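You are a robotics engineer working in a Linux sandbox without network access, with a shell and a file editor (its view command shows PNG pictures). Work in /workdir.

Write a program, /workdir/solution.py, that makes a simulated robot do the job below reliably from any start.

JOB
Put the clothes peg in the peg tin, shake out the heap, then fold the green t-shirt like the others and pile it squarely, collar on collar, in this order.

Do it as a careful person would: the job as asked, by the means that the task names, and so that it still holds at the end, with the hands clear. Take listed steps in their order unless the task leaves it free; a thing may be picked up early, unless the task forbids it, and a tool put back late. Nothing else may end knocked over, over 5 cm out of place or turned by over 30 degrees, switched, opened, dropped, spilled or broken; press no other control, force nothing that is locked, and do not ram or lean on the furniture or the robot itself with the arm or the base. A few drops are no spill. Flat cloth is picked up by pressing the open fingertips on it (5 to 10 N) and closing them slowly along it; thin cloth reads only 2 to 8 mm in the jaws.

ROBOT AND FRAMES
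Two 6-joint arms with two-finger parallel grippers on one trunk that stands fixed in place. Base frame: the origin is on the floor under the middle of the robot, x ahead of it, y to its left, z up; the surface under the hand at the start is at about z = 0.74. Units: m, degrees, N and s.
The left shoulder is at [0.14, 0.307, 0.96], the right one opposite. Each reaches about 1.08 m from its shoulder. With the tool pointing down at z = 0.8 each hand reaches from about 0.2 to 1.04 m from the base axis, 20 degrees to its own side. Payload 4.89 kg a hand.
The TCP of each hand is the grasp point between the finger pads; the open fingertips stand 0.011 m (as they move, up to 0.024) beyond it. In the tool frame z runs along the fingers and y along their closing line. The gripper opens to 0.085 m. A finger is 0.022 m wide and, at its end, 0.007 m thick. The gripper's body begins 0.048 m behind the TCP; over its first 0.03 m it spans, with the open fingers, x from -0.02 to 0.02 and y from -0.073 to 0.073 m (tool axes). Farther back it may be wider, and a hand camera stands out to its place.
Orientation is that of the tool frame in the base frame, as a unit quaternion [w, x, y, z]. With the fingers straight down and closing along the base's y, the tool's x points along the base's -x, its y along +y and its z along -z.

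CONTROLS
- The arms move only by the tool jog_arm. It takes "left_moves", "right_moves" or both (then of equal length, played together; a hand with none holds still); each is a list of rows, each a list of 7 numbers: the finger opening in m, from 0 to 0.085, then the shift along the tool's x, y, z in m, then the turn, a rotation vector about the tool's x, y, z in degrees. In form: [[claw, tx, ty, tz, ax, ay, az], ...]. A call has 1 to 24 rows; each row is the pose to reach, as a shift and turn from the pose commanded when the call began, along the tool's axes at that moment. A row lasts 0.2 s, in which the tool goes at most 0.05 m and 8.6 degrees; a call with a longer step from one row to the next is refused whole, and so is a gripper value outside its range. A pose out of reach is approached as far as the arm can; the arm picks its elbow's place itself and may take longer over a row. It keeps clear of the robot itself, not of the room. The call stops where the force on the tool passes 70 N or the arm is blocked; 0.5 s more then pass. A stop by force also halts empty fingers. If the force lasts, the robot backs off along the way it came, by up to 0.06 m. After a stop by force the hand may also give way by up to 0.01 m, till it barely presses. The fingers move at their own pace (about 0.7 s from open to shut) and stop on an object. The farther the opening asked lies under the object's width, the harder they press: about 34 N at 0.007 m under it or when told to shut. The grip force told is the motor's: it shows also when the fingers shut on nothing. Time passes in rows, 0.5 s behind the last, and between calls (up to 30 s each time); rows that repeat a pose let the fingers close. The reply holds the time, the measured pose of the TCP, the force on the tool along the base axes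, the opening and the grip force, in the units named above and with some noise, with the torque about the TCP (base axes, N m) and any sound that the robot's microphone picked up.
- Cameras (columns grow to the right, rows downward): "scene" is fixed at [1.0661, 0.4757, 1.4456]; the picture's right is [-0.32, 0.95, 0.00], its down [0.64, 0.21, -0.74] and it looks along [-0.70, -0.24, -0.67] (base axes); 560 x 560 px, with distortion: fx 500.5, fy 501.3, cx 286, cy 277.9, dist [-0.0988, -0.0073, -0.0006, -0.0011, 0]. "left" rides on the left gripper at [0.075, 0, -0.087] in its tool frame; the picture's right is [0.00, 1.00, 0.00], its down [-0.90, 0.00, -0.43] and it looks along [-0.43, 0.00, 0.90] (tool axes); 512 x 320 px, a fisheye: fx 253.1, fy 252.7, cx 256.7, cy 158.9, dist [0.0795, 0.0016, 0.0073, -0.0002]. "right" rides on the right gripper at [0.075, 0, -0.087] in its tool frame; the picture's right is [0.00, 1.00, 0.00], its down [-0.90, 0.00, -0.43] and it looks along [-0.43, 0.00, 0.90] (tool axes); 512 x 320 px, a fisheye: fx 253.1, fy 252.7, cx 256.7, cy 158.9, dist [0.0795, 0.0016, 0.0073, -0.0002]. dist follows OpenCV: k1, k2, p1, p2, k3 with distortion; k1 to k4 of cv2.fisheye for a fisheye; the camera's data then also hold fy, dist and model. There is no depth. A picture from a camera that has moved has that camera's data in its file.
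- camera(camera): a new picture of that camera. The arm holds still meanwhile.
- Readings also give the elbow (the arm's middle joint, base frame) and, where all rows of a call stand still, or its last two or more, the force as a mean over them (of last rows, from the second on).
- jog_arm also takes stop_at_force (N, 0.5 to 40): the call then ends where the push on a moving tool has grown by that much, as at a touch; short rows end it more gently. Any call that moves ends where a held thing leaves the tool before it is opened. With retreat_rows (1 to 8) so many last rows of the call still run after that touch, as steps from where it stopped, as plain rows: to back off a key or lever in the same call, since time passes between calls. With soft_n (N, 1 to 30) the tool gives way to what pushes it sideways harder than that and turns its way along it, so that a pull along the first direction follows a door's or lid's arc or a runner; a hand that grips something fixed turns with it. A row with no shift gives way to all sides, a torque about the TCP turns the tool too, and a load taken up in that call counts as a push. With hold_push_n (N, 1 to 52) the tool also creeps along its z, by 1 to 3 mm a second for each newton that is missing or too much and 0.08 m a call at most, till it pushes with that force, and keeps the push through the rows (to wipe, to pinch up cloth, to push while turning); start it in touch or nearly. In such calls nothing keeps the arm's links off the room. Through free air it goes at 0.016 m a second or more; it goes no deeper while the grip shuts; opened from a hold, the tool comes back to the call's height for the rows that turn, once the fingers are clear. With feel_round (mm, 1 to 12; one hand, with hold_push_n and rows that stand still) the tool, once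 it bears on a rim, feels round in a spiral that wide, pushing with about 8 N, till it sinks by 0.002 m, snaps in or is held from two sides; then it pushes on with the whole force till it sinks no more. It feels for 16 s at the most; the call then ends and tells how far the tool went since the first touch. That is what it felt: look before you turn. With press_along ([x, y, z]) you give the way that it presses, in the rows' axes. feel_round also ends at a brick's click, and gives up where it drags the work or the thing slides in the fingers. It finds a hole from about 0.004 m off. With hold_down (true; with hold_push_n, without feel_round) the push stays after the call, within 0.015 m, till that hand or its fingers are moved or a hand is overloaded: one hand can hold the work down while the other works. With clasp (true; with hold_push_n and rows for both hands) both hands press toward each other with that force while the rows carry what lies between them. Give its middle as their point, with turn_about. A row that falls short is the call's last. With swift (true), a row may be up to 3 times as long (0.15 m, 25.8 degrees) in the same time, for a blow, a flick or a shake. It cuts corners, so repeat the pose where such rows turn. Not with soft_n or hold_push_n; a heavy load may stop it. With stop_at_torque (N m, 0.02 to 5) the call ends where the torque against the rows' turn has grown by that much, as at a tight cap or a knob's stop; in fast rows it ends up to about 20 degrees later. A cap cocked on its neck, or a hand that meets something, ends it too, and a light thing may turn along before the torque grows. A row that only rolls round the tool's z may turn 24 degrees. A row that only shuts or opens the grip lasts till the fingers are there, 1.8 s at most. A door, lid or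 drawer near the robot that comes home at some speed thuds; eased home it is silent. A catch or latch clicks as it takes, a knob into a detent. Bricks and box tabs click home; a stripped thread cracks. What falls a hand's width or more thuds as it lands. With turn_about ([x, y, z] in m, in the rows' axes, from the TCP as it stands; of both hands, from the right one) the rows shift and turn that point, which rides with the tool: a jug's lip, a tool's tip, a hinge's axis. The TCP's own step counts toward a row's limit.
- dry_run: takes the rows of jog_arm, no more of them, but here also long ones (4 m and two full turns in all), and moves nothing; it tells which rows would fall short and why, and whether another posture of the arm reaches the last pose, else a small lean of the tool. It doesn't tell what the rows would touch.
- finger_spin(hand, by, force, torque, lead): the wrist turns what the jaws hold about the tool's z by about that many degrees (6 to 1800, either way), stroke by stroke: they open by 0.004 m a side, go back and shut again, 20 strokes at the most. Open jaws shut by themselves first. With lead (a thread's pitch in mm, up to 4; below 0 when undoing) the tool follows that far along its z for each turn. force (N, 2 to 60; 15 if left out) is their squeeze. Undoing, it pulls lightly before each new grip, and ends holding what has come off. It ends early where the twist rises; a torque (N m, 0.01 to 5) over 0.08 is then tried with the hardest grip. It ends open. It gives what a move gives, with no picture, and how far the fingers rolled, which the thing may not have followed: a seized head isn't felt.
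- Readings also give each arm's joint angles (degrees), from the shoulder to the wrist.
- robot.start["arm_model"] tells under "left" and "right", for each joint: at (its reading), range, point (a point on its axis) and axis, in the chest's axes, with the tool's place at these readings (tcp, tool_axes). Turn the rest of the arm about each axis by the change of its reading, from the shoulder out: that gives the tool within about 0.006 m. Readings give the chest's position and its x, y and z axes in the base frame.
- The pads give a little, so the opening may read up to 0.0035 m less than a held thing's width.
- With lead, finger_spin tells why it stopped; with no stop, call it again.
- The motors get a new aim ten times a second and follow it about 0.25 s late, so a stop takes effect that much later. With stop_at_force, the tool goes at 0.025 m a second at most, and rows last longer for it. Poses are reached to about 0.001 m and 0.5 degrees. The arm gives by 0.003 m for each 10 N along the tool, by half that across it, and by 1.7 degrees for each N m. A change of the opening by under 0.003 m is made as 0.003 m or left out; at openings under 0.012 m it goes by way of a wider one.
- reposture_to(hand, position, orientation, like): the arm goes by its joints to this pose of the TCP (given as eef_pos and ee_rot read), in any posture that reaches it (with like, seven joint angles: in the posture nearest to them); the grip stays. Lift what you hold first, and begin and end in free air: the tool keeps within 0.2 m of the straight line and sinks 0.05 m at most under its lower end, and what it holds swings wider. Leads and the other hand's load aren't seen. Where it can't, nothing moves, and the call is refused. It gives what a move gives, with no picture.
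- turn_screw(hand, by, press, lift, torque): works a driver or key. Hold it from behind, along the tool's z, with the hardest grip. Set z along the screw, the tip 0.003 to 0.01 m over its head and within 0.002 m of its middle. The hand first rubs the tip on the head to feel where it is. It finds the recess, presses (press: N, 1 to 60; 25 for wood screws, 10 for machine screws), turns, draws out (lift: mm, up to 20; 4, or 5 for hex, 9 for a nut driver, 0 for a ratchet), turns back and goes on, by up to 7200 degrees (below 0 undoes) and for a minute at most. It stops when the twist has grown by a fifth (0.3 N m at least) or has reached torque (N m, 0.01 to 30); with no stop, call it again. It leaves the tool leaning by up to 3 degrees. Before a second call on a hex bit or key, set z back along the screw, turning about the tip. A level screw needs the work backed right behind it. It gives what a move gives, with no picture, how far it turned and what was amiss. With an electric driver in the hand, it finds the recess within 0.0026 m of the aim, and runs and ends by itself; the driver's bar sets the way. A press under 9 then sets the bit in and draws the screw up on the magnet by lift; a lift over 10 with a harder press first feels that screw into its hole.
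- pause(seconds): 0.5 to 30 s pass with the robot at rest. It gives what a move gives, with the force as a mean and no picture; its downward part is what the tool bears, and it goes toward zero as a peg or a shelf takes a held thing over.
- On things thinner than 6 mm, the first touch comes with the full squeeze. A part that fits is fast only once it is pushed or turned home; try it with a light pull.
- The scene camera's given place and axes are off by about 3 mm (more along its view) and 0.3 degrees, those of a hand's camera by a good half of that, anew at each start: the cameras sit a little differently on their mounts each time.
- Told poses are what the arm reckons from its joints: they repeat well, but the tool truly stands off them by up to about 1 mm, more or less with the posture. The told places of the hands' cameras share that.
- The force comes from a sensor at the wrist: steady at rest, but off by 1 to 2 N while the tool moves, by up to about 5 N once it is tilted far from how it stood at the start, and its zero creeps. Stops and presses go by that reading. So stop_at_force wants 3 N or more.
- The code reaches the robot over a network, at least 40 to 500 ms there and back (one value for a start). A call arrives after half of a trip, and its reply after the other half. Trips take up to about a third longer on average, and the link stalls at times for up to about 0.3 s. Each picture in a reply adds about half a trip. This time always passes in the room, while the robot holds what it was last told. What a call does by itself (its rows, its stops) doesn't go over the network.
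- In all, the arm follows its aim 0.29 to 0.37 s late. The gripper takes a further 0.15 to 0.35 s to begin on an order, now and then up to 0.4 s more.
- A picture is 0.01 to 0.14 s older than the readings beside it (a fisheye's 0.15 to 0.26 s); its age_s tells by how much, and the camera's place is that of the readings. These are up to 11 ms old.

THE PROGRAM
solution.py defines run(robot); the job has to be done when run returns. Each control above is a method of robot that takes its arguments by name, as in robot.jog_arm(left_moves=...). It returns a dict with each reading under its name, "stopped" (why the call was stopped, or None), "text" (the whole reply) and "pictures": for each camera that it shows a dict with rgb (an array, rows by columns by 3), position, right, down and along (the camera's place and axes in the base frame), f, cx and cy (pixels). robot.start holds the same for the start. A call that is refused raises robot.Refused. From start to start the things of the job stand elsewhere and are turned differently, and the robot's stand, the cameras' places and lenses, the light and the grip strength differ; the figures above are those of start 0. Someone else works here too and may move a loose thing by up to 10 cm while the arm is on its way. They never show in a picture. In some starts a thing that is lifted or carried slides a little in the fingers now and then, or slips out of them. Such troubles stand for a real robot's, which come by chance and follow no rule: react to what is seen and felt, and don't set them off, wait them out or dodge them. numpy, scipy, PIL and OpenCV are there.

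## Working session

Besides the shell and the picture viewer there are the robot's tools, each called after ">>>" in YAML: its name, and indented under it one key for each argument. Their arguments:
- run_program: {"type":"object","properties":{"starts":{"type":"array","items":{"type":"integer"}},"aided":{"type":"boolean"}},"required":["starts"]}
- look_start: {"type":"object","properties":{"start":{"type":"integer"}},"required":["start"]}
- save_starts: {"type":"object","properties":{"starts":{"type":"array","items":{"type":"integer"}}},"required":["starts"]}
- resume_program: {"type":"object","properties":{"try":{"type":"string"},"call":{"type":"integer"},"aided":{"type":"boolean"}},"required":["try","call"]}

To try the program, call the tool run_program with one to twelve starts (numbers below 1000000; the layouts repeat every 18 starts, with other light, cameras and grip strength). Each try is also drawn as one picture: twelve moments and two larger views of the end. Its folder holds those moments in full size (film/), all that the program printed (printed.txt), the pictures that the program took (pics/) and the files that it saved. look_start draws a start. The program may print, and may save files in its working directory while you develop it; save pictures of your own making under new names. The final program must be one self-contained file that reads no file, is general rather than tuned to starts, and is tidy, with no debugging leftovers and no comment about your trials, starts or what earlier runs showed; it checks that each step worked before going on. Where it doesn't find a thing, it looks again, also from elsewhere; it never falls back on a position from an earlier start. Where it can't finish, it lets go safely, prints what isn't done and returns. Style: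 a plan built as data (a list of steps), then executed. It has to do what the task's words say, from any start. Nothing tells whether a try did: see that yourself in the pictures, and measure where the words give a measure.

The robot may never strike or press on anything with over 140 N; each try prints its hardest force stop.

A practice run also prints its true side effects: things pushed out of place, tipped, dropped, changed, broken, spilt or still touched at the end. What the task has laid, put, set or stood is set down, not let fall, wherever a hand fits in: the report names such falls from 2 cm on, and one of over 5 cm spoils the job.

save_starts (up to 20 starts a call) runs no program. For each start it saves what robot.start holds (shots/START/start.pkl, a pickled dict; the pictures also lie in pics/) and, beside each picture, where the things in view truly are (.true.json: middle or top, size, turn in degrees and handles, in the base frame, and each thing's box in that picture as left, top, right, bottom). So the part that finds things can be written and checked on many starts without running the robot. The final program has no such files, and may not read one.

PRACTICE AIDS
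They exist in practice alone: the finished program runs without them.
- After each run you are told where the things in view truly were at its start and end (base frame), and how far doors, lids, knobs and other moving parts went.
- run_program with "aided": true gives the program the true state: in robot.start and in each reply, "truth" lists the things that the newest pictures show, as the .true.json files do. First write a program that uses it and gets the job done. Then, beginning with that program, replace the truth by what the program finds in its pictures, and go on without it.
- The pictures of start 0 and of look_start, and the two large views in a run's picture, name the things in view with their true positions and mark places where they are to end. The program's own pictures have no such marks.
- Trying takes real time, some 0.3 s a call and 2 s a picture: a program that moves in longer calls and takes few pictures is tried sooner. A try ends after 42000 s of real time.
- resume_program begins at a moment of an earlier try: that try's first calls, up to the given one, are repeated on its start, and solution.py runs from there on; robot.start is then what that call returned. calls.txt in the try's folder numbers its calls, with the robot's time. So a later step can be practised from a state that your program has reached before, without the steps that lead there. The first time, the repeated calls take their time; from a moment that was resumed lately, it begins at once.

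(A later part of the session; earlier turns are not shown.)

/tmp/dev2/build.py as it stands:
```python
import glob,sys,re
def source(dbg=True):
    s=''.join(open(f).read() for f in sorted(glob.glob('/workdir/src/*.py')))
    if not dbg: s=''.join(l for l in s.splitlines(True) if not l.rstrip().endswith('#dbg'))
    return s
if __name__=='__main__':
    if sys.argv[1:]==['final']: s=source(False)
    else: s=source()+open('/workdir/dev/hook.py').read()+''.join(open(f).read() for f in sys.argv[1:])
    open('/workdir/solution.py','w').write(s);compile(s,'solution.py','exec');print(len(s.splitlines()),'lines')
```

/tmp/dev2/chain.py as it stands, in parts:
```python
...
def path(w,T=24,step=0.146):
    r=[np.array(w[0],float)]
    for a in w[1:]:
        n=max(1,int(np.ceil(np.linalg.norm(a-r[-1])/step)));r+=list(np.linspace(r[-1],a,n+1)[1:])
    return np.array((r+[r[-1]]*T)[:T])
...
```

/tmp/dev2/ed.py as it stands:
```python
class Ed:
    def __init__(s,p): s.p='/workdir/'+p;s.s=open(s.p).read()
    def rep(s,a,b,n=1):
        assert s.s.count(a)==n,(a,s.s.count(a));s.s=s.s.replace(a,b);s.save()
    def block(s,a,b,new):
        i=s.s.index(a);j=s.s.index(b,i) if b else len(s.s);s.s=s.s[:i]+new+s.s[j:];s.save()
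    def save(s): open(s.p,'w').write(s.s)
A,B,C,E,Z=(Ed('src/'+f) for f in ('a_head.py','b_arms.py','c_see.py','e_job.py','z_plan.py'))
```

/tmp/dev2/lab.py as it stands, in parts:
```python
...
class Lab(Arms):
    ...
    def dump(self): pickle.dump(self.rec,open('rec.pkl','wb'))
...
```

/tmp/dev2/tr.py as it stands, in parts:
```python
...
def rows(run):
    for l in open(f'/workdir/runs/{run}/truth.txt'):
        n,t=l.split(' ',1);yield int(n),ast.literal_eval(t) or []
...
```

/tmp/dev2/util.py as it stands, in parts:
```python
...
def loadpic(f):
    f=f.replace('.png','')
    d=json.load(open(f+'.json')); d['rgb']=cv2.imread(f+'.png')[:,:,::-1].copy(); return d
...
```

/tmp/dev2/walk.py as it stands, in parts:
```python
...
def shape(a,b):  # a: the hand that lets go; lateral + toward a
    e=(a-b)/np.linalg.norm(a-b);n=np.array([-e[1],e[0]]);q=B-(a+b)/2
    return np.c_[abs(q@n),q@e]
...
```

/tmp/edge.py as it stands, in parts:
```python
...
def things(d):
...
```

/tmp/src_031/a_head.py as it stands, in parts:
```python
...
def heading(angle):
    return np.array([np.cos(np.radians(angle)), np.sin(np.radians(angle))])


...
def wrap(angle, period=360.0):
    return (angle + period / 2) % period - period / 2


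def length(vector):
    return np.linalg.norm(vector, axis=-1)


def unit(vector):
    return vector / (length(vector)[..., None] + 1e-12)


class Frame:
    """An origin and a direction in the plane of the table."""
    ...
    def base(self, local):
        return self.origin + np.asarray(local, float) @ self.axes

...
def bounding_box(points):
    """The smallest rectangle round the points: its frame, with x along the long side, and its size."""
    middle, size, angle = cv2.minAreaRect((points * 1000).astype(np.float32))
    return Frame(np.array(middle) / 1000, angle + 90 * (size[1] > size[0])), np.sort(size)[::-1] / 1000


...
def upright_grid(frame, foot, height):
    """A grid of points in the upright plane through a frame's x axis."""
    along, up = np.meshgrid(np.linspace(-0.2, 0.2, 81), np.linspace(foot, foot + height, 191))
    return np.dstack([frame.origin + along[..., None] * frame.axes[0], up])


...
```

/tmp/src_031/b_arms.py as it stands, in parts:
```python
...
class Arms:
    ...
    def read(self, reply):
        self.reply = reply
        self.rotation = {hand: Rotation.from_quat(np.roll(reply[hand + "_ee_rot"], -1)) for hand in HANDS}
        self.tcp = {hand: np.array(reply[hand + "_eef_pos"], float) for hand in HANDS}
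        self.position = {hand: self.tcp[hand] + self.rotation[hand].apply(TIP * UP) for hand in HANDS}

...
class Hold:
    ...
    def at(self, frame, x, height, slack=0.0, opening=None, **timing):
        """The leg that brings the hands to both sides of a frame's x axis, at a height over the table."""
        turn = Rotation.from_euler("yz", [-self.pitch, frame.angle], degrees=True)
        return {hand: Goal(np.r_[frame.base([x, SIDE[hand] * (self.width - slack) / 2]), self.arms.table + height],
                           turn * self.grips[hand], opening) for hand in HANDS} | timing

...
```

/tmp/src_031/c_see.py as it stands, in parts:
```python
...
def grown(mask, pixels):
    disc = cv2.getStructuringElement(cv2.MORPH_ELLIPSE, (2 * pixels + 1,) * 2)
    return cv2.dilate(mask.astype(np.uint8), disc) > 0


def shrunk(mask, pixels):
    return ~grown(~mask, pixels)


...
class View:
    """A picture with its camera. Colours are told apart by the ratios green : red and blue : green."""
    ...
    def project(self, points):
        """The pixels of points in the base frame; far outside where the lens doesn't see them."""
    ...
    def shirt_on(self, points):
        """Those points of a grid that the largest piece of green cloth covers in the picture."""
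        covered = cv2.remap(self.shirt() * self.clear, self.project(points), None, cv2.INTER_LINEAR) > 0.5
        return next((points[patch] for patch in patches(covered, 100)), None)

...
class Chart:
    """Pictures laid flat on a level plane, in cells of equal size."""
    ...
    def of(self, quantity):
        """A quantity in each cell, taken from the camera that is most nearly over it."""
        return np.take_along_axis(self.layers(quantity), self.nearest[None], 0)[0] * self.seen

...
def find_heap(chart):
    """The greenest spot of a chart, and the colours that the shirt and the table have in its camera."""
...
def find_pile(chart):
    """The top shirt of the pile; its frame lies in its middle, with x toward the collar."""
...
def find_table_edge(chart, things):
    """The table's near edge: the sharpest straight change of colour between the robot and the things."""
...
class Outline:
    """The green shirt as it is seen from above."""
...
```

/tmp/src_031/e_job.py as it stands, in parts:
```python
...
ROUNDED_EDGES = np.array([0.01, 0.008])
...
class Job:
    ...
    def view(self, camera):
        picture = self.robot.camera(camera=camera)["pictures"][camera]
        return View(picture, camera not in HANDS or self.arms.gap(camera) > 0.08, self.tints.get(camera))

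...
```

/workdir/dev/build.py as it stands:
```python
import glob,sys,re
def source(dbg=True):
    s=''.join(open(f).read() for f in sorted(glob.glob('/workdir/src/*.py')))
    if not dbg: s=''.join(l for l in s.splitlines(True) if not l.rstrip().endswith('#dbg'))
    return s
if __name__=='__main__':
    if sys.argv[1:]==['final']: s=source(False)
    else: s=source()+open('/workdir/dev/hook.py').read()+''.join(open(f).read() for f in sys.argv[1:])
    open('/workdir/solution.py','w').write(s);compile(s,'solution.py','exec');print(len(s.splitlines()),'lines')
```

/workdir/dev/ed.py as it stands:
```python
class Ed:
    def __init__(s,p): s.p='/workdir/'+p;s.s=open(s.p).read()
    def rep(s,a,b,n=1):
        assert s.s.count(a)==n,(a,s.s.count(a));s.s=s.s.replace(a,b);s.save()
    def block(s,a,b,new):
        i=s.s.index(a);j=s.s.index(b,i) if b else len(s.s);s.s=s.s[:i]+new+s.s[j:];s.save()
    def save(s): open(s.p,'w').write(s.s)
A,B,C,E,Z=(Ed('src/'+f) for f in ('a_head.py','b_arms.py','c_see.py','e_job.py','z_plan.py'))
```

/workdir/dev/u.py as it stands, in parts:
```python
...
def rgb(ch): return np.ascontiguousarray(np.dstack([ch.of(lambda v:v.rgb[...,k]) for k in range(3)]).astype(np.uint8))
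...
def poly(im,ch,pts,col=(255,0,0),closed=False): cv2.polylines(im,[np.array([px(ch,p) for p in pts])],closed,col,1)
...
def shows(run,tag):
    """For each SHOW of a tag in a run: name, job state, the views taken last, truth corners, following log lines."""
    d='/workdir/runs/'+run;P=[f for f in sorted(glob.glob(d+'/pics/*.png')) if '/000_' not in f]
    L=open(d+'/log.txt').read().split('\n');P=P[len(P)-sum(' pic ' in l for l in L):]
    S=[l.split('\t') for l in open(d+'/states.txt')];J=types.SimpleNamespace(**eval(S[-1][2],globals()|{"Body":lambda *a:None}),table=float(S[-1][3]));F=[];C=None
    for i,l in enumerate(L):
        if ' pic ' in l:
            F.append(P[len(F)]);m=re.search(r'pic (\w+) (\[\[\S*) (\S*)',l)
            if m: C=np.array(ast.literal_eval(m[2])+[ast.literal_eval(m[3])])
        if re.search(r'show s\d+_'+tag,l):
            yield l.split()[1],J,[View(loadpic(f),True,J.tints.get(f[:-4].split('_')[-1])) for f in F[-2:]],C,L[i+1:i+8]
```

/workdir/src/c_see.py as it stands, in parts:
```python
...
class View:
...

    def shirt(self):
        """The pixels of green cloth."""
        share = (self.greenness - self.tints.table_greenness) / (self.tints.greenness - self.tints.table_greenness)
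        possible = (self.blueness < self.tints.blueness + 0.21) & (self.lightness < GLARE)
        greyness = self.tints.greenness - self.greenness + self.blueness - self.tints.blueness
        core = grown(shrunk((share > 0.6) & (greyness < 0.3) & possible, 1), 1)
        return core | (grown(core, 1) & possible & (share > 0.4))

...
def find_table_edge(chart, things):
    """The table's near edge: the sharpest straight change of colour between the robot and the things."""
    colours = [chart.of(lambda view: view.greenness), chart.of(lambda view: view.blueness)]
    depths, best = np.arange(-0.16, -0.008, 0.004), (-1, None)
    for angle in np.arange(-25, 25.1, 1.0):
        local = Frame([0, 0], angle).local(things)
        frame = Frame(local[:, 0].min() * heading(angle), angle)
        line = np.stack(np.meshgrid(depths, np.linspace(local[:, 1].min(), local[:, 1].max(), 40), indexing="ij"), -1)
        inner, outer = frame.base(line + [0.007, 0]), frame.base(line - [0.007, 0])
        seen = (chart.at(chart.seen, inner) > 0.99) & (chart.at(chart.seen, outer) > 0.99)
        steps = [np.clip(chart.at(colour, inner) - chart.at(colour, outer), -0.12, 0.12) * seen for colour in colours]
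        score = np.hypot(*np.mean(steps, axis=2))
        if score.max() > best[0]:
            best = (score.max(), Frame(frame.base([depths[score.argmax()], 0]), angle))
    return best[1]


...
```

View /workdir/dev/v.png

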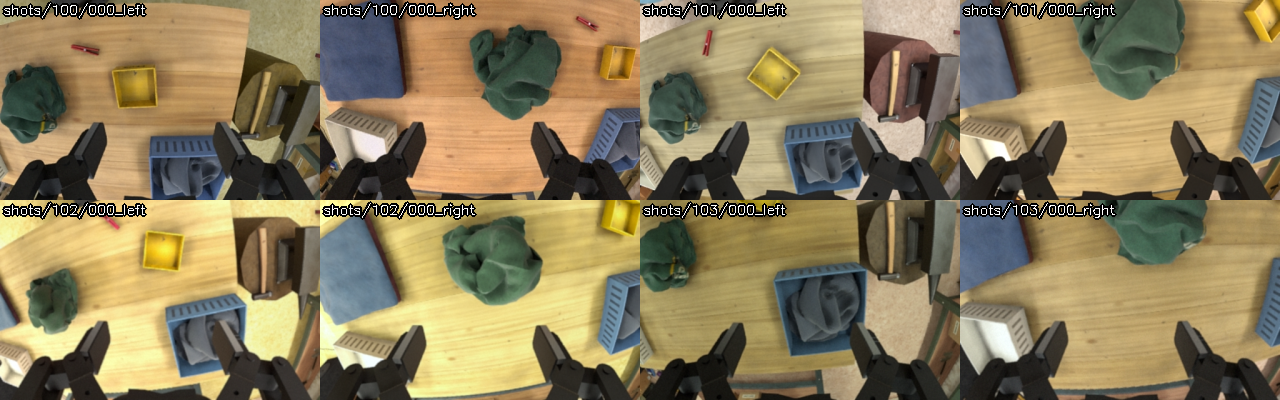

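```bash
cd /workdir && cp /tmp/edge.py dev/edge.py && cat > dev/edge2.py <<'EOF'
import sys; sys.path.insert(0,'/workdir/dev')
from edge import *
D={}
for d in sorted(glob.glob('/workdir/runs/0*_start*')):
    if os.path.exists(d+'/pics/001_scene.png') and os.path.exists(d+'/pics/003_left.png') and os.path.exists(d+'/pics/004_right.png'): D[int(d.split('start')[1])]=d
out={}
for s,d in sorted(D.items()):
    try: low,th,views=things(d)
    except Exception as e: print(s,'skip',e);continue
    b=find_table_edge(low,th)
    out[s]=(d,th,b.origin,b.angle)
pickle.dump(out,open('/tmp/edges.pkl','wb'));print(len(out))
EOF
python3 dev/edge2.py; cat > dev/edge3.py <<'EOF'
import sys; sys.path.insert(0,'/workdir/dev')
from u import *
E=pickle.load(open('/tmp/edges.pkl','rb'))
def chart_of(d): return Chart([View(loadpic(d+f'/pics/{n}.png')) for n in('003_left','004_right')],0.748,[0.65,0],np.array([0.55,1.0]),0.004)
def scan(chart,things):
    layers=[chart.of(lambda v:v.greenness),chart.of(lambda v:v.blueness),chart.of(lambda v:v.lightness)]
    depths=np.arange(-0.16,-0.008,0.004);R=[]
    for angle in np.arange(-25,25.1,1.0):
        local=Frame([0,0],angle).local(things);frame=Frame(local[:,0].min()*heading(angle),angle)
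        line=np.stack(np.meshgrid(depths,np.linspace(local[:,1].min(),local[:,1].max(),120),indexing='ij'),-1)
        inner,outer=frame.base(line+[0.007,0]),frame.base(line-[0.007,0])
        seen=(chart.at(chart.seen,inner)>0.99)&(chart.at(chart.seen,outer)>0.99)
        st=np.array([(chart.at(c,inner)-chart.at(c,outer))*seen for c in layers])
        for i,dp in enumerate(depths): R.append((Frame(frame.base([dp,0]),angle),st[:,i]))
    return [r[0] for r in R],np.array([r[1] for r in R])
if __name__=='__main__':
    out={}
    for s,(d,th,o,a) in E.items():
        F,S=scan(chart_of(d),th)
        out[s]=(np.array([f.local(th)[:,0] for f in F]),np.array([f.angle for f in F]),S.astype(np.float16),Frame(o,a).local(th)[:,0],a)
    pickle.dump(out,open('/tmp/scans.pkl','wb'))
EOF
python3 dev/edge3.py; cat > /tmp/e4.py <<'EOF'
import pickle,numpy as np
np.set_printoptions(precision=3,suppress=True,linewidth=200)
O=pickle.load(open('/tmp/scans.pkl','rb'))
def old(S): return np.hypot(*np.clip(S[:,:2],-.12,.12).mean(2).T)
def med(w): return lambda S: np.linalg.norm(np.median(S,2)*[1,1,w],axis=1)
def seg(w,n,q): return lambda S: np.percentile(np.linalg.norm(np.median(S.reshape(len(S),3,n,-1),3)*np.array([1,1,w])[:,None],axis=1),q,axis=1)
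M={'old':old,'med0':med(0),'med.3':med(.3),'med.5':med(.5),'seg.3,6,25':seg(.3,6,25),'seg.5,6,25':seg(.5,6,25),'seg.3,10,30':seg(.3,10,30),'seg.5,10,30':seg(.5,10,30)}
for k,f in M.items():
    r=[]
    for s,(X,A,S,x0,a0) in O.items():
        if s==221: x0=O[5][3]
        sc=f(S.astype(np.float32));err=np.abs(X-x0).max(1)
        i=np.where(err>0.035,sc,0).argmax()
        r.append((round(float(sc[err<0.02].max()/sc[i]),2),s,round(float(sc[err<0.02].max()),3),round(float((X[i]-x0).mean()),2)))
    print(k,sorted(r)[:7])
print(sorted((round(float(v[3].min()),3),s) for s,v in O.items()))
EOF
python3 /tmp/e4.py
```

```text
21 skip 'NoneType' object has no attribute 'blueness'
75 skip 'NoneType' object has no attribute 'frame'
55
old [(0.52, 221, 0.018, 0.1), (1.05, 23, 0.038, 0.05), (1.12, 19, 0.069, 0.1), (1.14, 61, 0.069, 0.08), (1.15, 11, 0.086, 0.14), (1.2, 139, 0.069, 0.14), (1.34, 12, 0.097, 0.19)]
med0 [(0.69, 19, 0.056, 0.09), (0.73, 139, 0.046, 0.12), (0.74, 61, 0.078, 0.08), (0.77, 11, 0.064, 0.14), (1.09, 221, 0.019, 0.17), (1.16, 12, 0.108, 0.19), (1.29, 27, 0.131, 0.09)]
med.3 [(0.15, 139, 0.048, 0.12), (0.21, 11, 0.071, 0.13), (0.21, 19, 0.062, 0.09), (0.22, 61, 0.079, 0.08), (0.31, 26, 0.099, 0.16), (0.37, 211, 0.118, 0.13), (0.38, 12, 0.109, 0.19)]
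med.5 [(0.1, 139, 0.053, 0.12), (0.14, 61, 0.082, 0.08), (0.15, 11, 0.084, 0.13), (0.15, 19, 0.071, 0.09), (0.19, 26, 0.101, 0.16), (0.24, 12, 0.11, 0.19), (0.25, 211, 0.134, 0.13)]
seg.3,6,25 [(0.25, 139, 0.057, 0.12), (0.38, 61, 0.085, 0.07), (0.39, 26, 0.098, 0.15), (0.4, 19, 0.065, 0.08), (0.42, 11, 0.067, 0.12), (0.49, 31, 0.075, 0.15), (0.67, 27, 0.145, 0.08)]
seg.5,6,25 [(0.21, 139, 0.076, 0.12), (0.24, 26, 0.099, 0.15), (0.25, 61, 0.094, 0.07), (0.33, 11, 0.075, 0.12), (0.33, 19, 0.086, 0.08), (0.42, 27, 0.151, 0.08), (0.49, 6, 0.128, 0.1)]
seg.3,10,30 [(0.24, 139, 0.057, 0.12), (0.28, 11, 0.066, 0.12), (0.47, 19, 0.066, 0.08), (0.49, 61, 0.092, 0.07), (0.55, 26, 0.1, 0.15), (0.56, 31, 0.083, 0.16), (0.56, 73, 0.134, 0.08)]
seg.5,10,30 [(0.2, 139, 0.077, 0.12), (0.21, 11, 0.082, 0.12), (0.35, 26, 0.103, 0.15), (0.39, 19, 0.087, -0.01), (0.4, 9, 0.133, 0.08), (0.42, 29, 0.118, 0.13), (0.42, 73, 0.165, 0.08)]
[(0.032, 3), (0.032, 39), (0.032, 57), (0.032, 219), (0.036, 1), (0.036, 19), (0.036, 214), (0.04, 7), (0.04, 12), (0.04, 15), (0.04, 17), (0.04, 34), (0.04, 61), (0.04, 73), (0.04, 210), (0.04, 213), (0.04, 217), (0.044, 6), (0.044, 13), (0.044, 14), (0.044, 16), (0.044, 31), (0.044, 32), (0.044, 67), (0.044, 68), (0.044, 139), (0.044, 211), (0.044, 212), (0.044, 215), (0.044, 216), (0.048, 0), (0.048, 2), (0.048, 4), (0.048, 28), (0.048, 33), (0.048, 60), (0.048, 69), (0.048, 218), (0.048, 220), (0.052, 10), (0.052, 27), (0.052, 64), (0.056, 9), (0.056, 23), (0.056, 26), (0.056, 62), (0.056, 63), (0.056, 65), (0.06, 11), (0.06, 29), (0.06, 41), (0.064, 5), (0.064, 77), (0.068, 8), (0.124, 221)]
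```

```bash
cd /workdir && cat > dev/edge3.py <<'EOF'
import sys; sys.path.insert(0,'/workdir/dev')
from u import *
E=pickle.load(open('/tmp/edges.pkl','rb'))
def chart_of(d): return Chart([View(loadpic(d+f'/pics/{n}.png')) for n in('003_left','004_right')],0.748,[0.65,0],np.array([0.55,1.0]),0.004)
def plain(v): return ~grown(v.lightness < np.percentile(v.lightness,60)-0.55,2)
def grain(v):
    g=np.log(cv2.GaussianBlur(v.rgb.mean(2),(0,0),1.2)+6)
    return np.log(cv2.blur(np.abs(np.gradient(g,axis=1)),(15,1))+0.001)
def scan(chart,things):
    layers=[chart.of(lambda v:v.greenness),chart.of(lambda v:v.blueness),chart.of(lambda v:v.lightness),chart.of(grain)]
    ok=chart.of(plain)
    depths=np.arange(-0.16,-0.008,0.004);R=[]
    for angle in np.arange(-25,25.1,1.0):
        local=Frame([0,0],angle).local(things);frame=Frame(local[:,0].min()*heading(angle),angle)
        line=np.stack(np.meshgrid(depths,np.linspace(local[:,1].min(),local[:,1].max(),120),indexing='ij'),-1)
        inner,outer=frame.base(line+[0.007,0]),frame.base(line-[0.007,0])
        seen=(chart.at(ok,inner)>0.99)&(chart.at(ok,outer)>0.99)
        st=np.array([(chart.at(c,inner)-chart.at(c,outer))*seen for c in layers])
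        for i,dp in enumerate(depths): R.append((Frame(frame.base([dp,0]),angle),st[:,i]))
    return [r[0] for r in R],np.array([r[1] for r in R]),(rgb(chart)*ok[...,None]).astype(np.uint8)[:130,40:460]
if __name__=='__main__':
    out={};ims=[]
    for s,(d,th,o,a) in E.items():
        F,S,im=scan(chart_of(d),th)
        cv2.putText(im,str(s),(5,15),0,0.5,(255,255,255));ims.append(cv2.resize(im,None,fx=0.6,fy=0.6))
        out[s]=(np.array([f.local(th)[:,0] for f in F]),np.array([f.angle for f in F]),S.astype(np.float16),Frame(o,a).local(th)[:,0],a)
    pickle.dump(out,open('/tmp/scans.pkl','wb'))
    cv2.imwrite('/workdir/dev/v2.png',np.vstack([np.hstack(ims[i:i+5]) for i in range(0,55,5)])[...,::-1])
EOF
python3 dev/edge3.py; cat > /tmp/e4.py <<'EOF'
import pickle,numpy as np
np.set_printoptions(precision=3,suppress=True,linewidth=200)
O=pickle.load(open('/tmp/scans.pkl','rb'))
def mean(w,t=0,c=.12): return lambda S: np.linalg.norm(np.clip(S[:,:3]*np.array([1,1,w])[:,None],-c,c).mean(2),axis=1)-t*S[:,3].mean(1)
M={'0':mean(0),'.2':mean(.2),'.4':mean(.4),'.7':mean(.7),'.3 t.03':mean(.3,.03),'.3 t.06':mean(.3,.06),'.3 t.1':mean(.3,.1),'t':mean(0,10)}
for k,f in M.items():
    r=[]
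    for s,(X,A,S,x0,a0) in O.items():
        if s==221: x0=O[5][3]
        sc=f(S.astype(np.float32));err=np.abs(X-x0).max(1)
        i=np.where(err>0.035,sc,0).argmax()
        r.append((round(float(sc[err<0.02].max()/sc[i]),2),s,round(float(sc[err<0.02].max()),3),round(float((X[i]-x0).mean()),2)))
    print(k,sorted(r)[:7])
EOF
python3 /tmp/e4.py
```

```text
0 [(0.92, 139, 0.02, 0.09), (1.02, 31, 0.04, 0.14), (1.09, 33, 0.067, 0.06), (1.13, 221, 0.018, -0.03), (1.16, 11, 0.028, 0.1), (1.21, 19, 0.024, 0.06), (1.24, 1, 0.059, -0.01)]
.2 [(0.93, 139, 0.021, 0.09), (1.02, 31, 0.04, 0.14), (1.1, 33, 0.067, 0.06), (1.15, 11, 0.028, 0.1), (1.16, 19, 0.026, 0.06), (1.19, 221, 0.025, -0.03), (1.24, 1, 0.06, -0.01)]
.4 [(0.84, 11, 0.028, -0.03), (0.91, 139, 0.024, 0.09), (1.02, 31, 0.04, 0.14), (1.08, 19, 0.031, 0.06), (1.14, 33, 0.07, 0.06), (1.24, 1, 0.06, -0.01), (1.24, 221, 0.039, -0.03)]
.7 [(0.58, 11, 0.031, -0.03), (0.81, 139, 0.033, -0.03), (0.87, 2, 0.045, -0.03), (0.89, 31, 0.04, -0.03), (1.0, 29, 0.057, -0.03), (1.15, 19, 0.04, -0.02), (1.19, 33, 0.075, 0.06)]
.3 t.03 [(1.2, 31, 0.048, 0.14), (1.26, 1, 0.066, -0.01), (1.26, 33, 0.078, 0.06), (1.27, 139, 0.034, 0.09), (1.34, 19, 0.034, 0.06), (1.44, 217, 0.07, -0.02), (1.5, 67, 0.095, 0.01)]
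.3 t.06 [(1.27, 1, 0.073, -0.01), (1.42, 33, 0.087, 0.06), (1.43, 139, 0.045, -0.02), (1.51, 39, 0.157, -0.01), (1.51, 67, 0.106, 0.01), (1.53, 31, 0.062, 0.14), (1.54, 217, 0.08, -0.02)]
.3 t.1 [(1.28, 1, 0.082, -0.01), (1.38, 139, 0.065, -0.02), (1.47, 39, 0.177, -0.01), (1.54, 67, 0.12, 0.01), (1.57, 10, 0.114, -0.02), (1.61, 33, 0.099, -0.02), (1.63, 217, 0.094, 0.01)]
t [(1.16, 60, 3.693, -0.02), (1.2, 0, 4.653, -0.02), (1.21, 10, 4.425, -0.02), (1.25, 1, 2.287, 0.04), (1.31, 6, 3.782, -0.01), (1.31, 220, 4.75, 0.03), (1.33, 210, 3.736, 0.17)]
```

View /workdir/dev/v2.png

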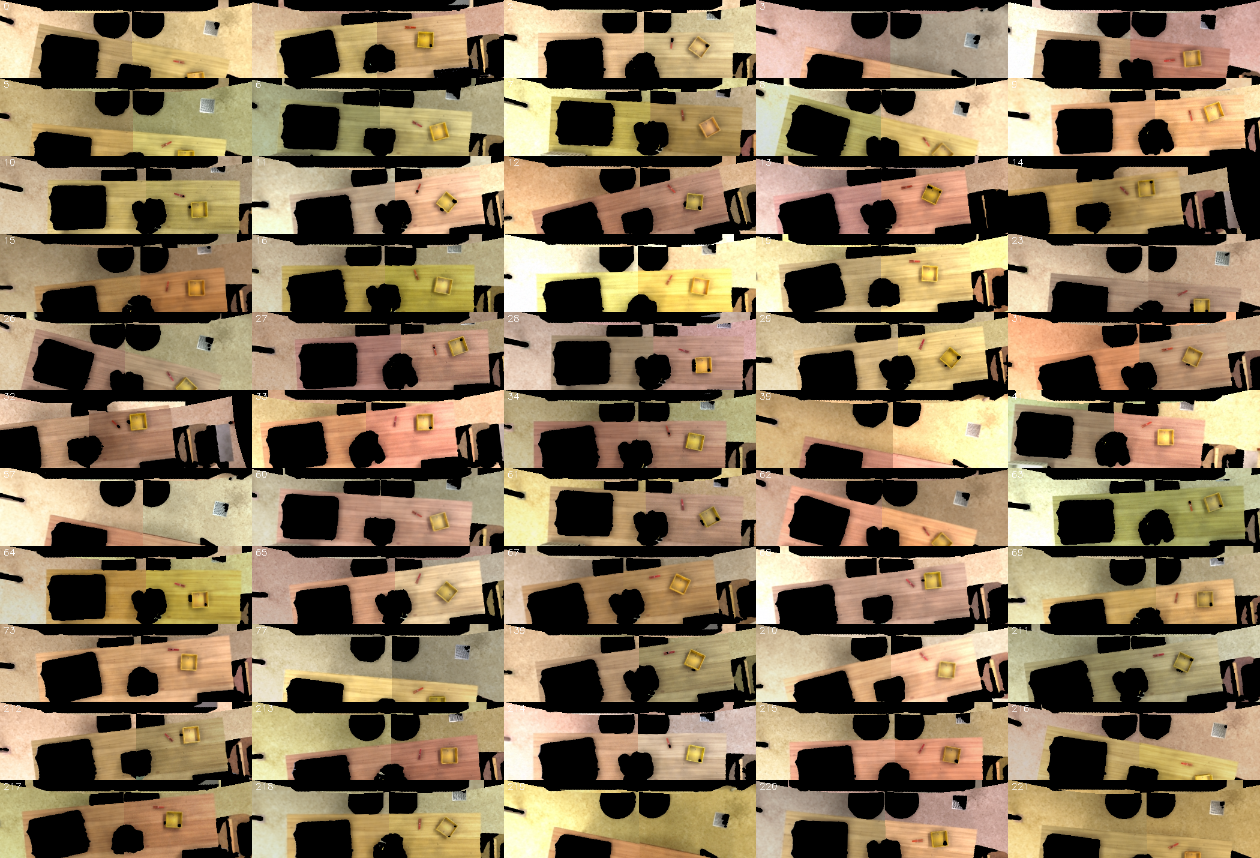

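```bash
cd /workdir && sed -i 's/-0.55,2)/-0.55,4)/' dev/edge3.py && python3 dev/edge3.py; cat > /tmp/e4.py <<'EOF'
import pickle,numpy as np
np.set_printoptions(precision=3,suppress=True,linewidth=200)
O=pickle.load(open('/tmp/scans.pkl','rb'))
def mean(w,t=0,c=.12): return lambda S: np.linalg.norm(np.clip(S[:,:3]*np.array([1,1,w])[:,None],-c,c).mean(2),axis=1)-t*S[:,3].mean(1)
def nrm(w,t,c=.12): return lambda S: np.linalg.norm(np.clip(S*np.array([1,1,w,t])[:,None],-c,c).mean(2),axis=1)
M={'0':mean(0),'.3':mean(.3),'.3 t.03':mean(.3,.03),'.3 t.06':mean(.3,.06),'.3 t.1':mean(.3,.1),'n.3 .1':nrm(.3,.1),'n.3 .2':nrm(.3,.2),'n.3 .15 c.2':nrm(.3,.15,.2),'t':mean(0,10)}
for prior in (0,4):
  for k,f in M.items():
    r=[];e=[]
    for s,(X,A,S,x0,a0) in O.items():
        if s==221: x0=O[5][3]
        sc=f(S.astype(np.float32))*(1-prior*X.min(1));err=np.abs(X-x0).max(1);bad=(X-x0).max(1)>0.05
        i=np.where(bad,sc,0).argmax()
        r.append((round(float(sc[err<0.02].max()/sc[i]),2),s,round(float((X[i]-x0).mean()),2)));e.append((round(float(err[sc.argmax()]),3),s))
    print(prior,k,sorted(r)[:4],sorted(e)[-4:])
EOF
python3 /tmp/e4.py
```

```text
0 0 [(1.36, 139, 0.09), (1.42, 33, 0.06), (1.5, 19, 0.05), (1.56, 31, 0.14)] [(0.011, 218), (0.015, 11), (0.016, 33), (0.023, 221)]
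0 .3 [(1.44, 33, 0.06), (1.55, 139, 0.09), (1.56, 31, 0.14), (1.58, 221, 0.01)] [(0.015, 29), (0.015, 73), (0.016, 33), (0.023, 221)]
0 .3 t.03 [(1.63, 16, 0.01), (1.64, 33, 0.06), (1.83, 221, 0.01), (1.86, 217, 0.02)] [(0.015, 73), (0.016, 8), (0.016, 33), (0.023, 221)]
0 .3 t.06 [(1.68, 16, 0.01), (1.81, 33, 0.06), (1.9, 217, 0.02), (1.93, 216, 0.03)] [(0.016, 8), (0.016, 33), (0.019, 11), (0.019, 221)]
0 .3 t.1 [(1.74, 16, 0.01), (1.88, 216, 0.03), (1.93, 217, 0.02), (2.05, 33, 0.06)] [(0.016, 219), (0.019, 11), (0.019, 29), (0.019, 221)]
0 n.3 .1 [(1.54, 33, 0.06), (1.64, 16, 0.01), (1.64, 68, 0.02), (1.72, 139, -0.0)] [(0.016, 8), (0.016, 33), (0.019, 11), (0.019, 221)]
0 n.3 .2 [(1.55, 139, 0.02), (1.62, 16, 0.01), (1.66, 13, 0.0), (1.67, 33, 0.06)] [(0.016, 33), (0.019, 11), (0.019, 29), (0.019, 221)]
0 n.3 .15 c.2 [(1.43, 68, 0.02), (1.55, 13, 0.0), (1.59, 33, 0.06), (1.62, 211, -0.0)] [(0.016, 33), (0.019, 11), (0.019, 29), (0.019, 221)]
0 t [(1.25, 1, 0.04), (1.34, 0, 0.02), (1.37, 220, 0.03), (1.4, 216, 0.02)] [(0.019, 221), (0.02, 3), (0.02, 57), (0.027, 39)]
4 0 [(1.33, 139, 0.07), (1.35, 19, 0.05), (1.49, 221, -0.0), (1.54, 33, 0.06)] [(0.015, 73), (0.016, 8), (0.016, 33), (0.023, 221)]
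4 .3 [(1.47, 19, 0.05), (1.49, 139, 0.07), (1.56, 33, 0.06), (1.64, 221, 0.01)] [(0.016, 8), (0.016, 33), (0.023, 221), (0.039, 11)]
4 .3 t.03 [(1.73, 16, 0.01), (1.85, 33, 0.06), (1.9, 41, 0.01), (1.91, 7, 0.02)] [(0.015, 73), (0.016, 8), (0.016, 33), (0.023, 221)]
4 .3 t.06 [(1.78, 16, 0.01), (1.98, 41, 0.01), (1.99, 9, 0.01), (2.04, 63, 0.01)] [(0.016, 8), (0.016, 33), (0.019, 11), (0.023, 221)]
4 .3 t.1 [(1.84, 16, 0.01), (2.07, 9, 0.01), (2.08, 41, 0.01), (2.08, 217, 0.02)] [(0.016, 219), (0.019, 11), (0.019, 29), (0.019, 221)]
4 n.3 .1 [(1.55, 139, -0.0), (1.67, 33, 0.06), (1.7, 19, 0.01), (1.7, 31, 0.01)] [(0.016, 8), (0.016, 33), (0.019, 11), (0.019, 221)]
4 n.3 .2 [(1.42, 139, 0.02), (1.47, 13, 0.0), (1.58, 211, -0.0), (1.72, 16, 0.01)] [(0.019, 11), (0.019, 29), (0.019, 221), (0.035, 2)]
4 n.3 .15 c.2 [(1.37, 13, 0.0), (1.43, 211, -0.0), (1.5, 19, 0.01), (1.51, 31, 0.01)] [(0.016, 33), (0.019, 11), (0.019, 29), (0.019, 221)]
4 t [(1.4, 1, 0.04), (1.52, 0, 0.02), (1.53, 216, 0.02), (1.59, 220, 0.03)] [(0.019, 221), (0.02, 3), (0.02, 57), (0.027, 39)]
```

```bash
cd /workdir/dev && python3 - <<'EOF'
from ed import *
C.rep('''    """The table's near edge: the sharpest straight change of colour between the robot and the things."""
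    colours = [chart.of(lambda view: view.greenness), chart.of(lambda view: view.blueness)]
    depths, best = np.arange(-0.16, -0.008, 0.004), (-1, None)
''','''    """The table's near edge: the sharpest straight change between the robot and the things, in colour and from
    speckled floor to smooth top. Dark parts, such as the robot's own, are left out."""
    layers = [chart.of(quantity) for quantity in (lambda view: view.greenness, lambda view: view.blueness,
                                                  lambda view: 0.3 * view.lightness, View.speckle)]
    light = chart.of(lambda view: shrunk(view.lightness > np.percentile(view.lightness, 60) - 0.55, 4))
    depths, best = np.arange(-0.16, -0.008, 0.004), (-np.inf, None)
''')
C.rep('''        line = np.stack(np.meshgrid(depths, np.linspace(local[:, 1].min(), local[:, 1].max(), 40), indexing="ij"), -1)
''','''        line = np.stack(np.meshgrid(depths, np.linspace(local[:, 1].min(), local[:, 1].max(), 120), indexing="ij"), -1)
''')
C.rep('''        seen = (chart.at(chart.seen, inner) > 0.99) & (chart.at(chart.seen, outer) > 0.99)
        steps = [np.clip(chart.at(colour, inner) - chart.at(colour, outer), -0.12, 0.12) * seen for colour in colours]
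        score = np.hypot(*np.mean(steps, axis=2))
''','''        counts = (chart.at(light, inner) > 0.99) & (chart.at(light, outer) > 0.99)
        *colours, speckle = [(chart.at(layer, inner) - chart.at(layer, outer)) * counts for layer in layers]
        score = length(np.clip(colours, -0.12, 0.12).mean(2).T) - 0.1 * speckle.mean(1)
''')
C.rep('''    def shirt(self):
''','''    def speckle(self):
        """How uneven the brightness is along the picture's rows."""
        brightness = np.log(cv2.GaussianBlur(self.rgb.mean(2), (0, 0), 1.2) + 6)
        return np.log(cv2.blur(np.abs(np.gradient(brightness, axis=1)), (15, 1)) + 0.001)

    def shirt(self):
''')
EOF
cd .. && cat > /tmp/e5.py <<'EOF'
import sys; sys.path.insert(0,'/workdir/dev')
from edge3 import *
ims=[];e=[]
for s,(d,th,o,a) in E.items():
    ch=chart_of(d);t=time.time();b=find_table_edge(ch,th);t=time.time()-t
    e.append((round(float(np.abs(b.local(th)[:,0]-Frame(o,a).local(th)[:,0]).max()),3),s,b.angle-a))
    im=rgb(ch);poly(im,ch,b.base([[0,-1],[0,1]]),(0,0,255));im=im[20:150,40:460].copy();cv2.putText(im,str(s),(5,15),0,0.5,(255,255,255));ims.append(cv2.resize(im,None,fx=0.6,fy=0.6,interpolation=cv2.INTER_AREA))
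print(sorted(e)[-10:],t)
cv2.imwrite('/workdir/dev/v2.png',np.vstack([np.hstack(ims[i:i+5]) for i in range(0,55,5)])[...,::-1])
EOF
python3 /tmp/e5.py; cat > dev/fin.py <<'EOF'
# measures the end state of final-build runs from the program's own pictures
import sys; sys.path.insert(0,'/workdir/dev')
from edge import *
ims=[];side=[]
for d in sys.argv[1:]:
    P=sorted(glob.glob(d+'/pics/*.png'),key=lambda p:int(os.path.basename(p).split('_')[0]))
    R=[p for p in P if 'right' in p][1:];Lf=[p for p in P if 'left' in p][1:]
    tints={}
    for h,F in (('right',R),('left',Lf)):
        v=View(loadpic(F[0]));tints[h]=find_heap(Chart([v],0.8,[0.65,0.03],0.3,0.005))[1]
    last=View(loadpic(R[-1]),True,tints['right'])
    ax=last.axes; T=None
    tz=unit(0.90*ax[2]-0.43*ax[1]);tx=unit(-0.90*ax[1]-0.43*ax[2])
    tip=last.eye-0.075*tx+(0.087+0.024)*tz;T=tip[2]-0.42
    pile=None
    for p in R[::-1]:
        v=View(loadpic(p),True,tints['right'])
        if length(v.eye-last.eye)<0.06:
            pile=find_pile(Chart([v],T+0.035,[0.52,tip[1]],0.42))
            if pile: break
    if not pile: print(d,'no pile');continue
    o=Outline(Chart([last],T+0.05,pile.frame.origin,0.45,0.002))
    size=np.array([pile.length,pile.width])+ROUNDED_EDGES;loc=pile.frame.local(o.points)
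    edges=np.array([loc.min(0)+size/2,loc.max(0)-size/2]);bx,bs=bounding_box(o.points)
    cuts=[o.cuts(bx,a,np.linspace(-.45,.45,31)*bs[a])*[-1,1] for a in(0,1)]
    so=np.nanmax(cuts,axis=1)-np.nanpercentile(cuts,75,axis=1)
    cl=View(loadpic(Lf[-2]),True,tints['left']).shirt_on(upright_grid(Frame(pile.frame.base([-0.08,0]),pile.frame.angle+90),T+0.04,0.12))
    print(d[-8:],'size',bs,'pile',size,'edges mm',(edges.ravel()*1000).round(),'out',round(so.max()*1000),'turn',round(wrap(bx.angle-pile.frame.angle,180),1),'fill',round(o.area/bs.prod(),3),'top',None if cl is None else round(cl[:,2].max()-T-0.04,3))
    g=np.stack(np.meshgrid(np.linspace(.22,-.22,400),np.linspace(.176,-.176,320),indexing='ij'),-1)
    pts=np.dstack([pile.frame.base(g),np.full(g.shape[:2],T+0.05)])
    im=cv2.remap(last.rgb,last.project(pts),None,cv2.INTER_CUBIC);im=(255*(np.clip(im,0,255)/255)**0.7).astype(np.uint8)
    q=((np.array([.176,.22])-size[::-1]/2)/0.0011).astype(int);cv2.rectangle(im,tuple(map(int,q)),(int(320-q[0]),int(400-q[1])),(255,0,0),1)
    cv2.putText(im,d.split('start')[1],(5,15),0,0.55,(0,0,0),2);ims.append(im)
while len(ims)%4: ims.append(ims[0]*0)
cv2.imwrite('/workdir/dev/v.png',np.vstack([np.hstack(ims[i:i+4]) for i in range(0,len(ims),4)])[...,::-1])
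EOF
python3 dev/fin.py runs/031_start21? runs/031_start220
```

```text
[(0.015, 19, -1.0), (0.015, 73, -1.0), (0.016, 3, -1.0), (0.016, 8, 1.0), (0.016, 33, -1.0), (0.016, 39, -1.0), (0.016, 219, -1.0), (0.019, 11, -1.0), (0.019, 29, -1.0), (0.143, 221, -4.0)] 0.0945131778717041
start210 size [0.376 0.278] pile [0.363 0.277] edges mm [-7. -1.  8. -0.] out 12 turn -0.7 fill 0.926 top 0.042
start211 size [0.372 0.287] pile [0.367 0.28 ] edges mm [-6. -9. -1.  0.] out 11 turn 0.6 fill 0.93 top 0.037
start212 size [0.355 0.277] pile [0.361 0.277] edges mm [ 3. -1. -3. -0.] out 9 turn -0.4 fill 0.937 top 0.033
start213 size [0.363 0.281] pile [0.362 0.276] edges mm [-2. -2.  1.  4.] out 11 turn 0.5 fill 0.945 top 0.033
start214 size [0.368 0.28 ] pile [0.362 0.277] edges mm [-4. -1.  2.  2.] out 12 turn 0.1 fill 0.94 top 0.037
start215 size [0.362 0.283] pile [0.36  0.275] edges mm [ -4. -10.  -1.  -3.] out 11 turn 0.3 fill 0.918 top 0.035
start216 size [0.374 0.282] pile [0.366 0.277] edges mm [-8. -6. -1.  1.] out 9 turn -0.7 fill 0.933 top 0.04
start217 size [0.361 0.282] pile [0.361 0.276] edges mm [-4. -7. -4. -2.] out 8 turn 0.1 fill 0.929 top 0.039
start218 size [0.357 0.273] pile [0.363 0.274] edges mm [ 6.  2. -1.  2.] out 10 turn 0.3 fill 0.929 top 0.037Traceback (most recent call last):
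  File "/workdir/dev/fin.py", line 19, in <module>
    pile=find_pile(Chart([v],T+0.035,[0.52,tip[1]],0.42))
  File "src", line 561, in find_pile
  File "src", line 443, in of
  File "src", line 438, in layers
  File "src", line 413, in pile
AttributeError: 'NoneType' object has no attribute 'blueness'
```

View /workdir/dev/v2.png

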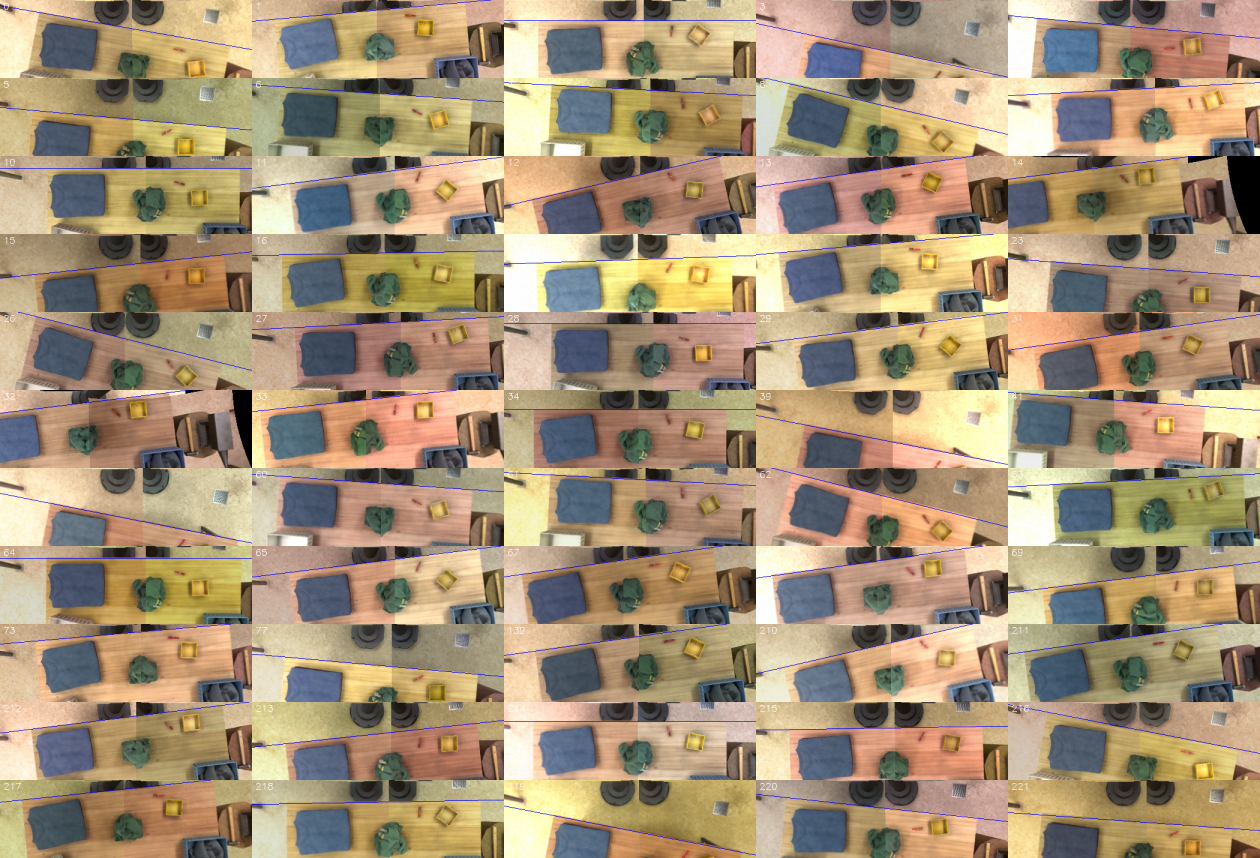

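View /workdir/dev/v.png

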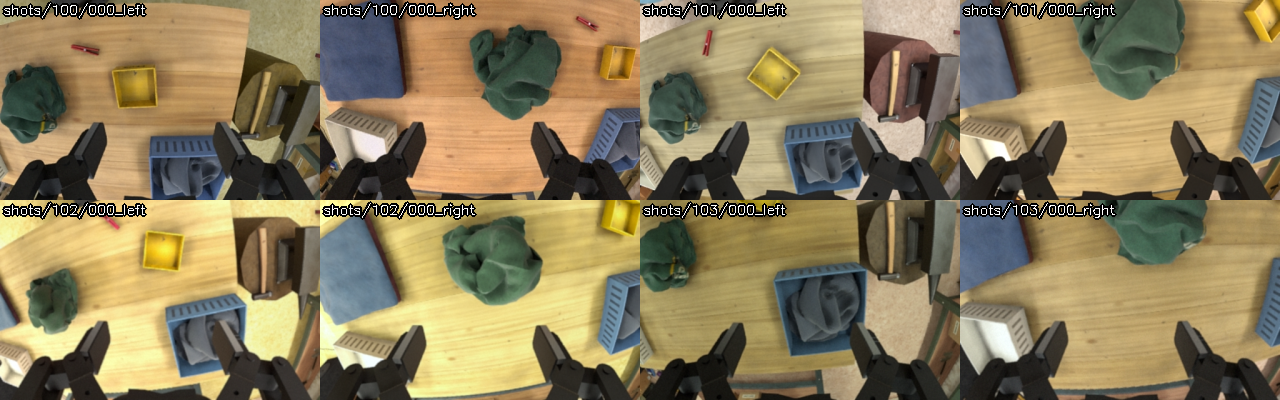

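```bash
cd /workdir && python3 - <<'EOF'
s=open('dev/fin.py').read()
s=s.replace("        v=View(loadpic(F[0]));tints[h]=find_heap(Chart([v],0.8,[0.65,0.03],0.3,0.005))[1]",
"        heap=find_heap(Chart([View(loadpic(d+'/pics/001_scene.png'))],0.8,[0.7,0],np.array([0.38,0.5]),0.005))[0]\n        tints[h]=next(filter(None,(find_heap(Chart([View(loadpic(f))],0.8,heap,0.3,0.005))[1] for f in F[:3])))")
open('dev/fin.py','w').write(s)
EOF
python3 dev/fin.py runs/031_start21? runs/031_start220 | tail -3; ls runs/031_start219/pics/*.png | head -12 | xargs -n1 basename | tr '\n' ' '
```

```text
start218 size [0.357 0.273] pile [0.363 0.274] edges mm [ 6.  2. -1.  2.] out 10 turn 0.3 fill 0.929 top 0.037
start219 size [0.362 0.282] pile [0.36  0.274] edges mm [-2. -5.  0.  3.] out 10 turn 0.4 fill 0.914 top 0.038
start220 size [0.363 0.287] pile [0.363 0.273] edges mm [ 2. -5.  2. 14.] out 10 turn -2.1 fill 0.912 top 0.035
000_left.png 000_right.png 000_scene.png 001_scene.png 003_left.png 004_right.png 007_right.png 013_right.png 016_left.png 018_left.png 020_left.png 027_scene.png 
```

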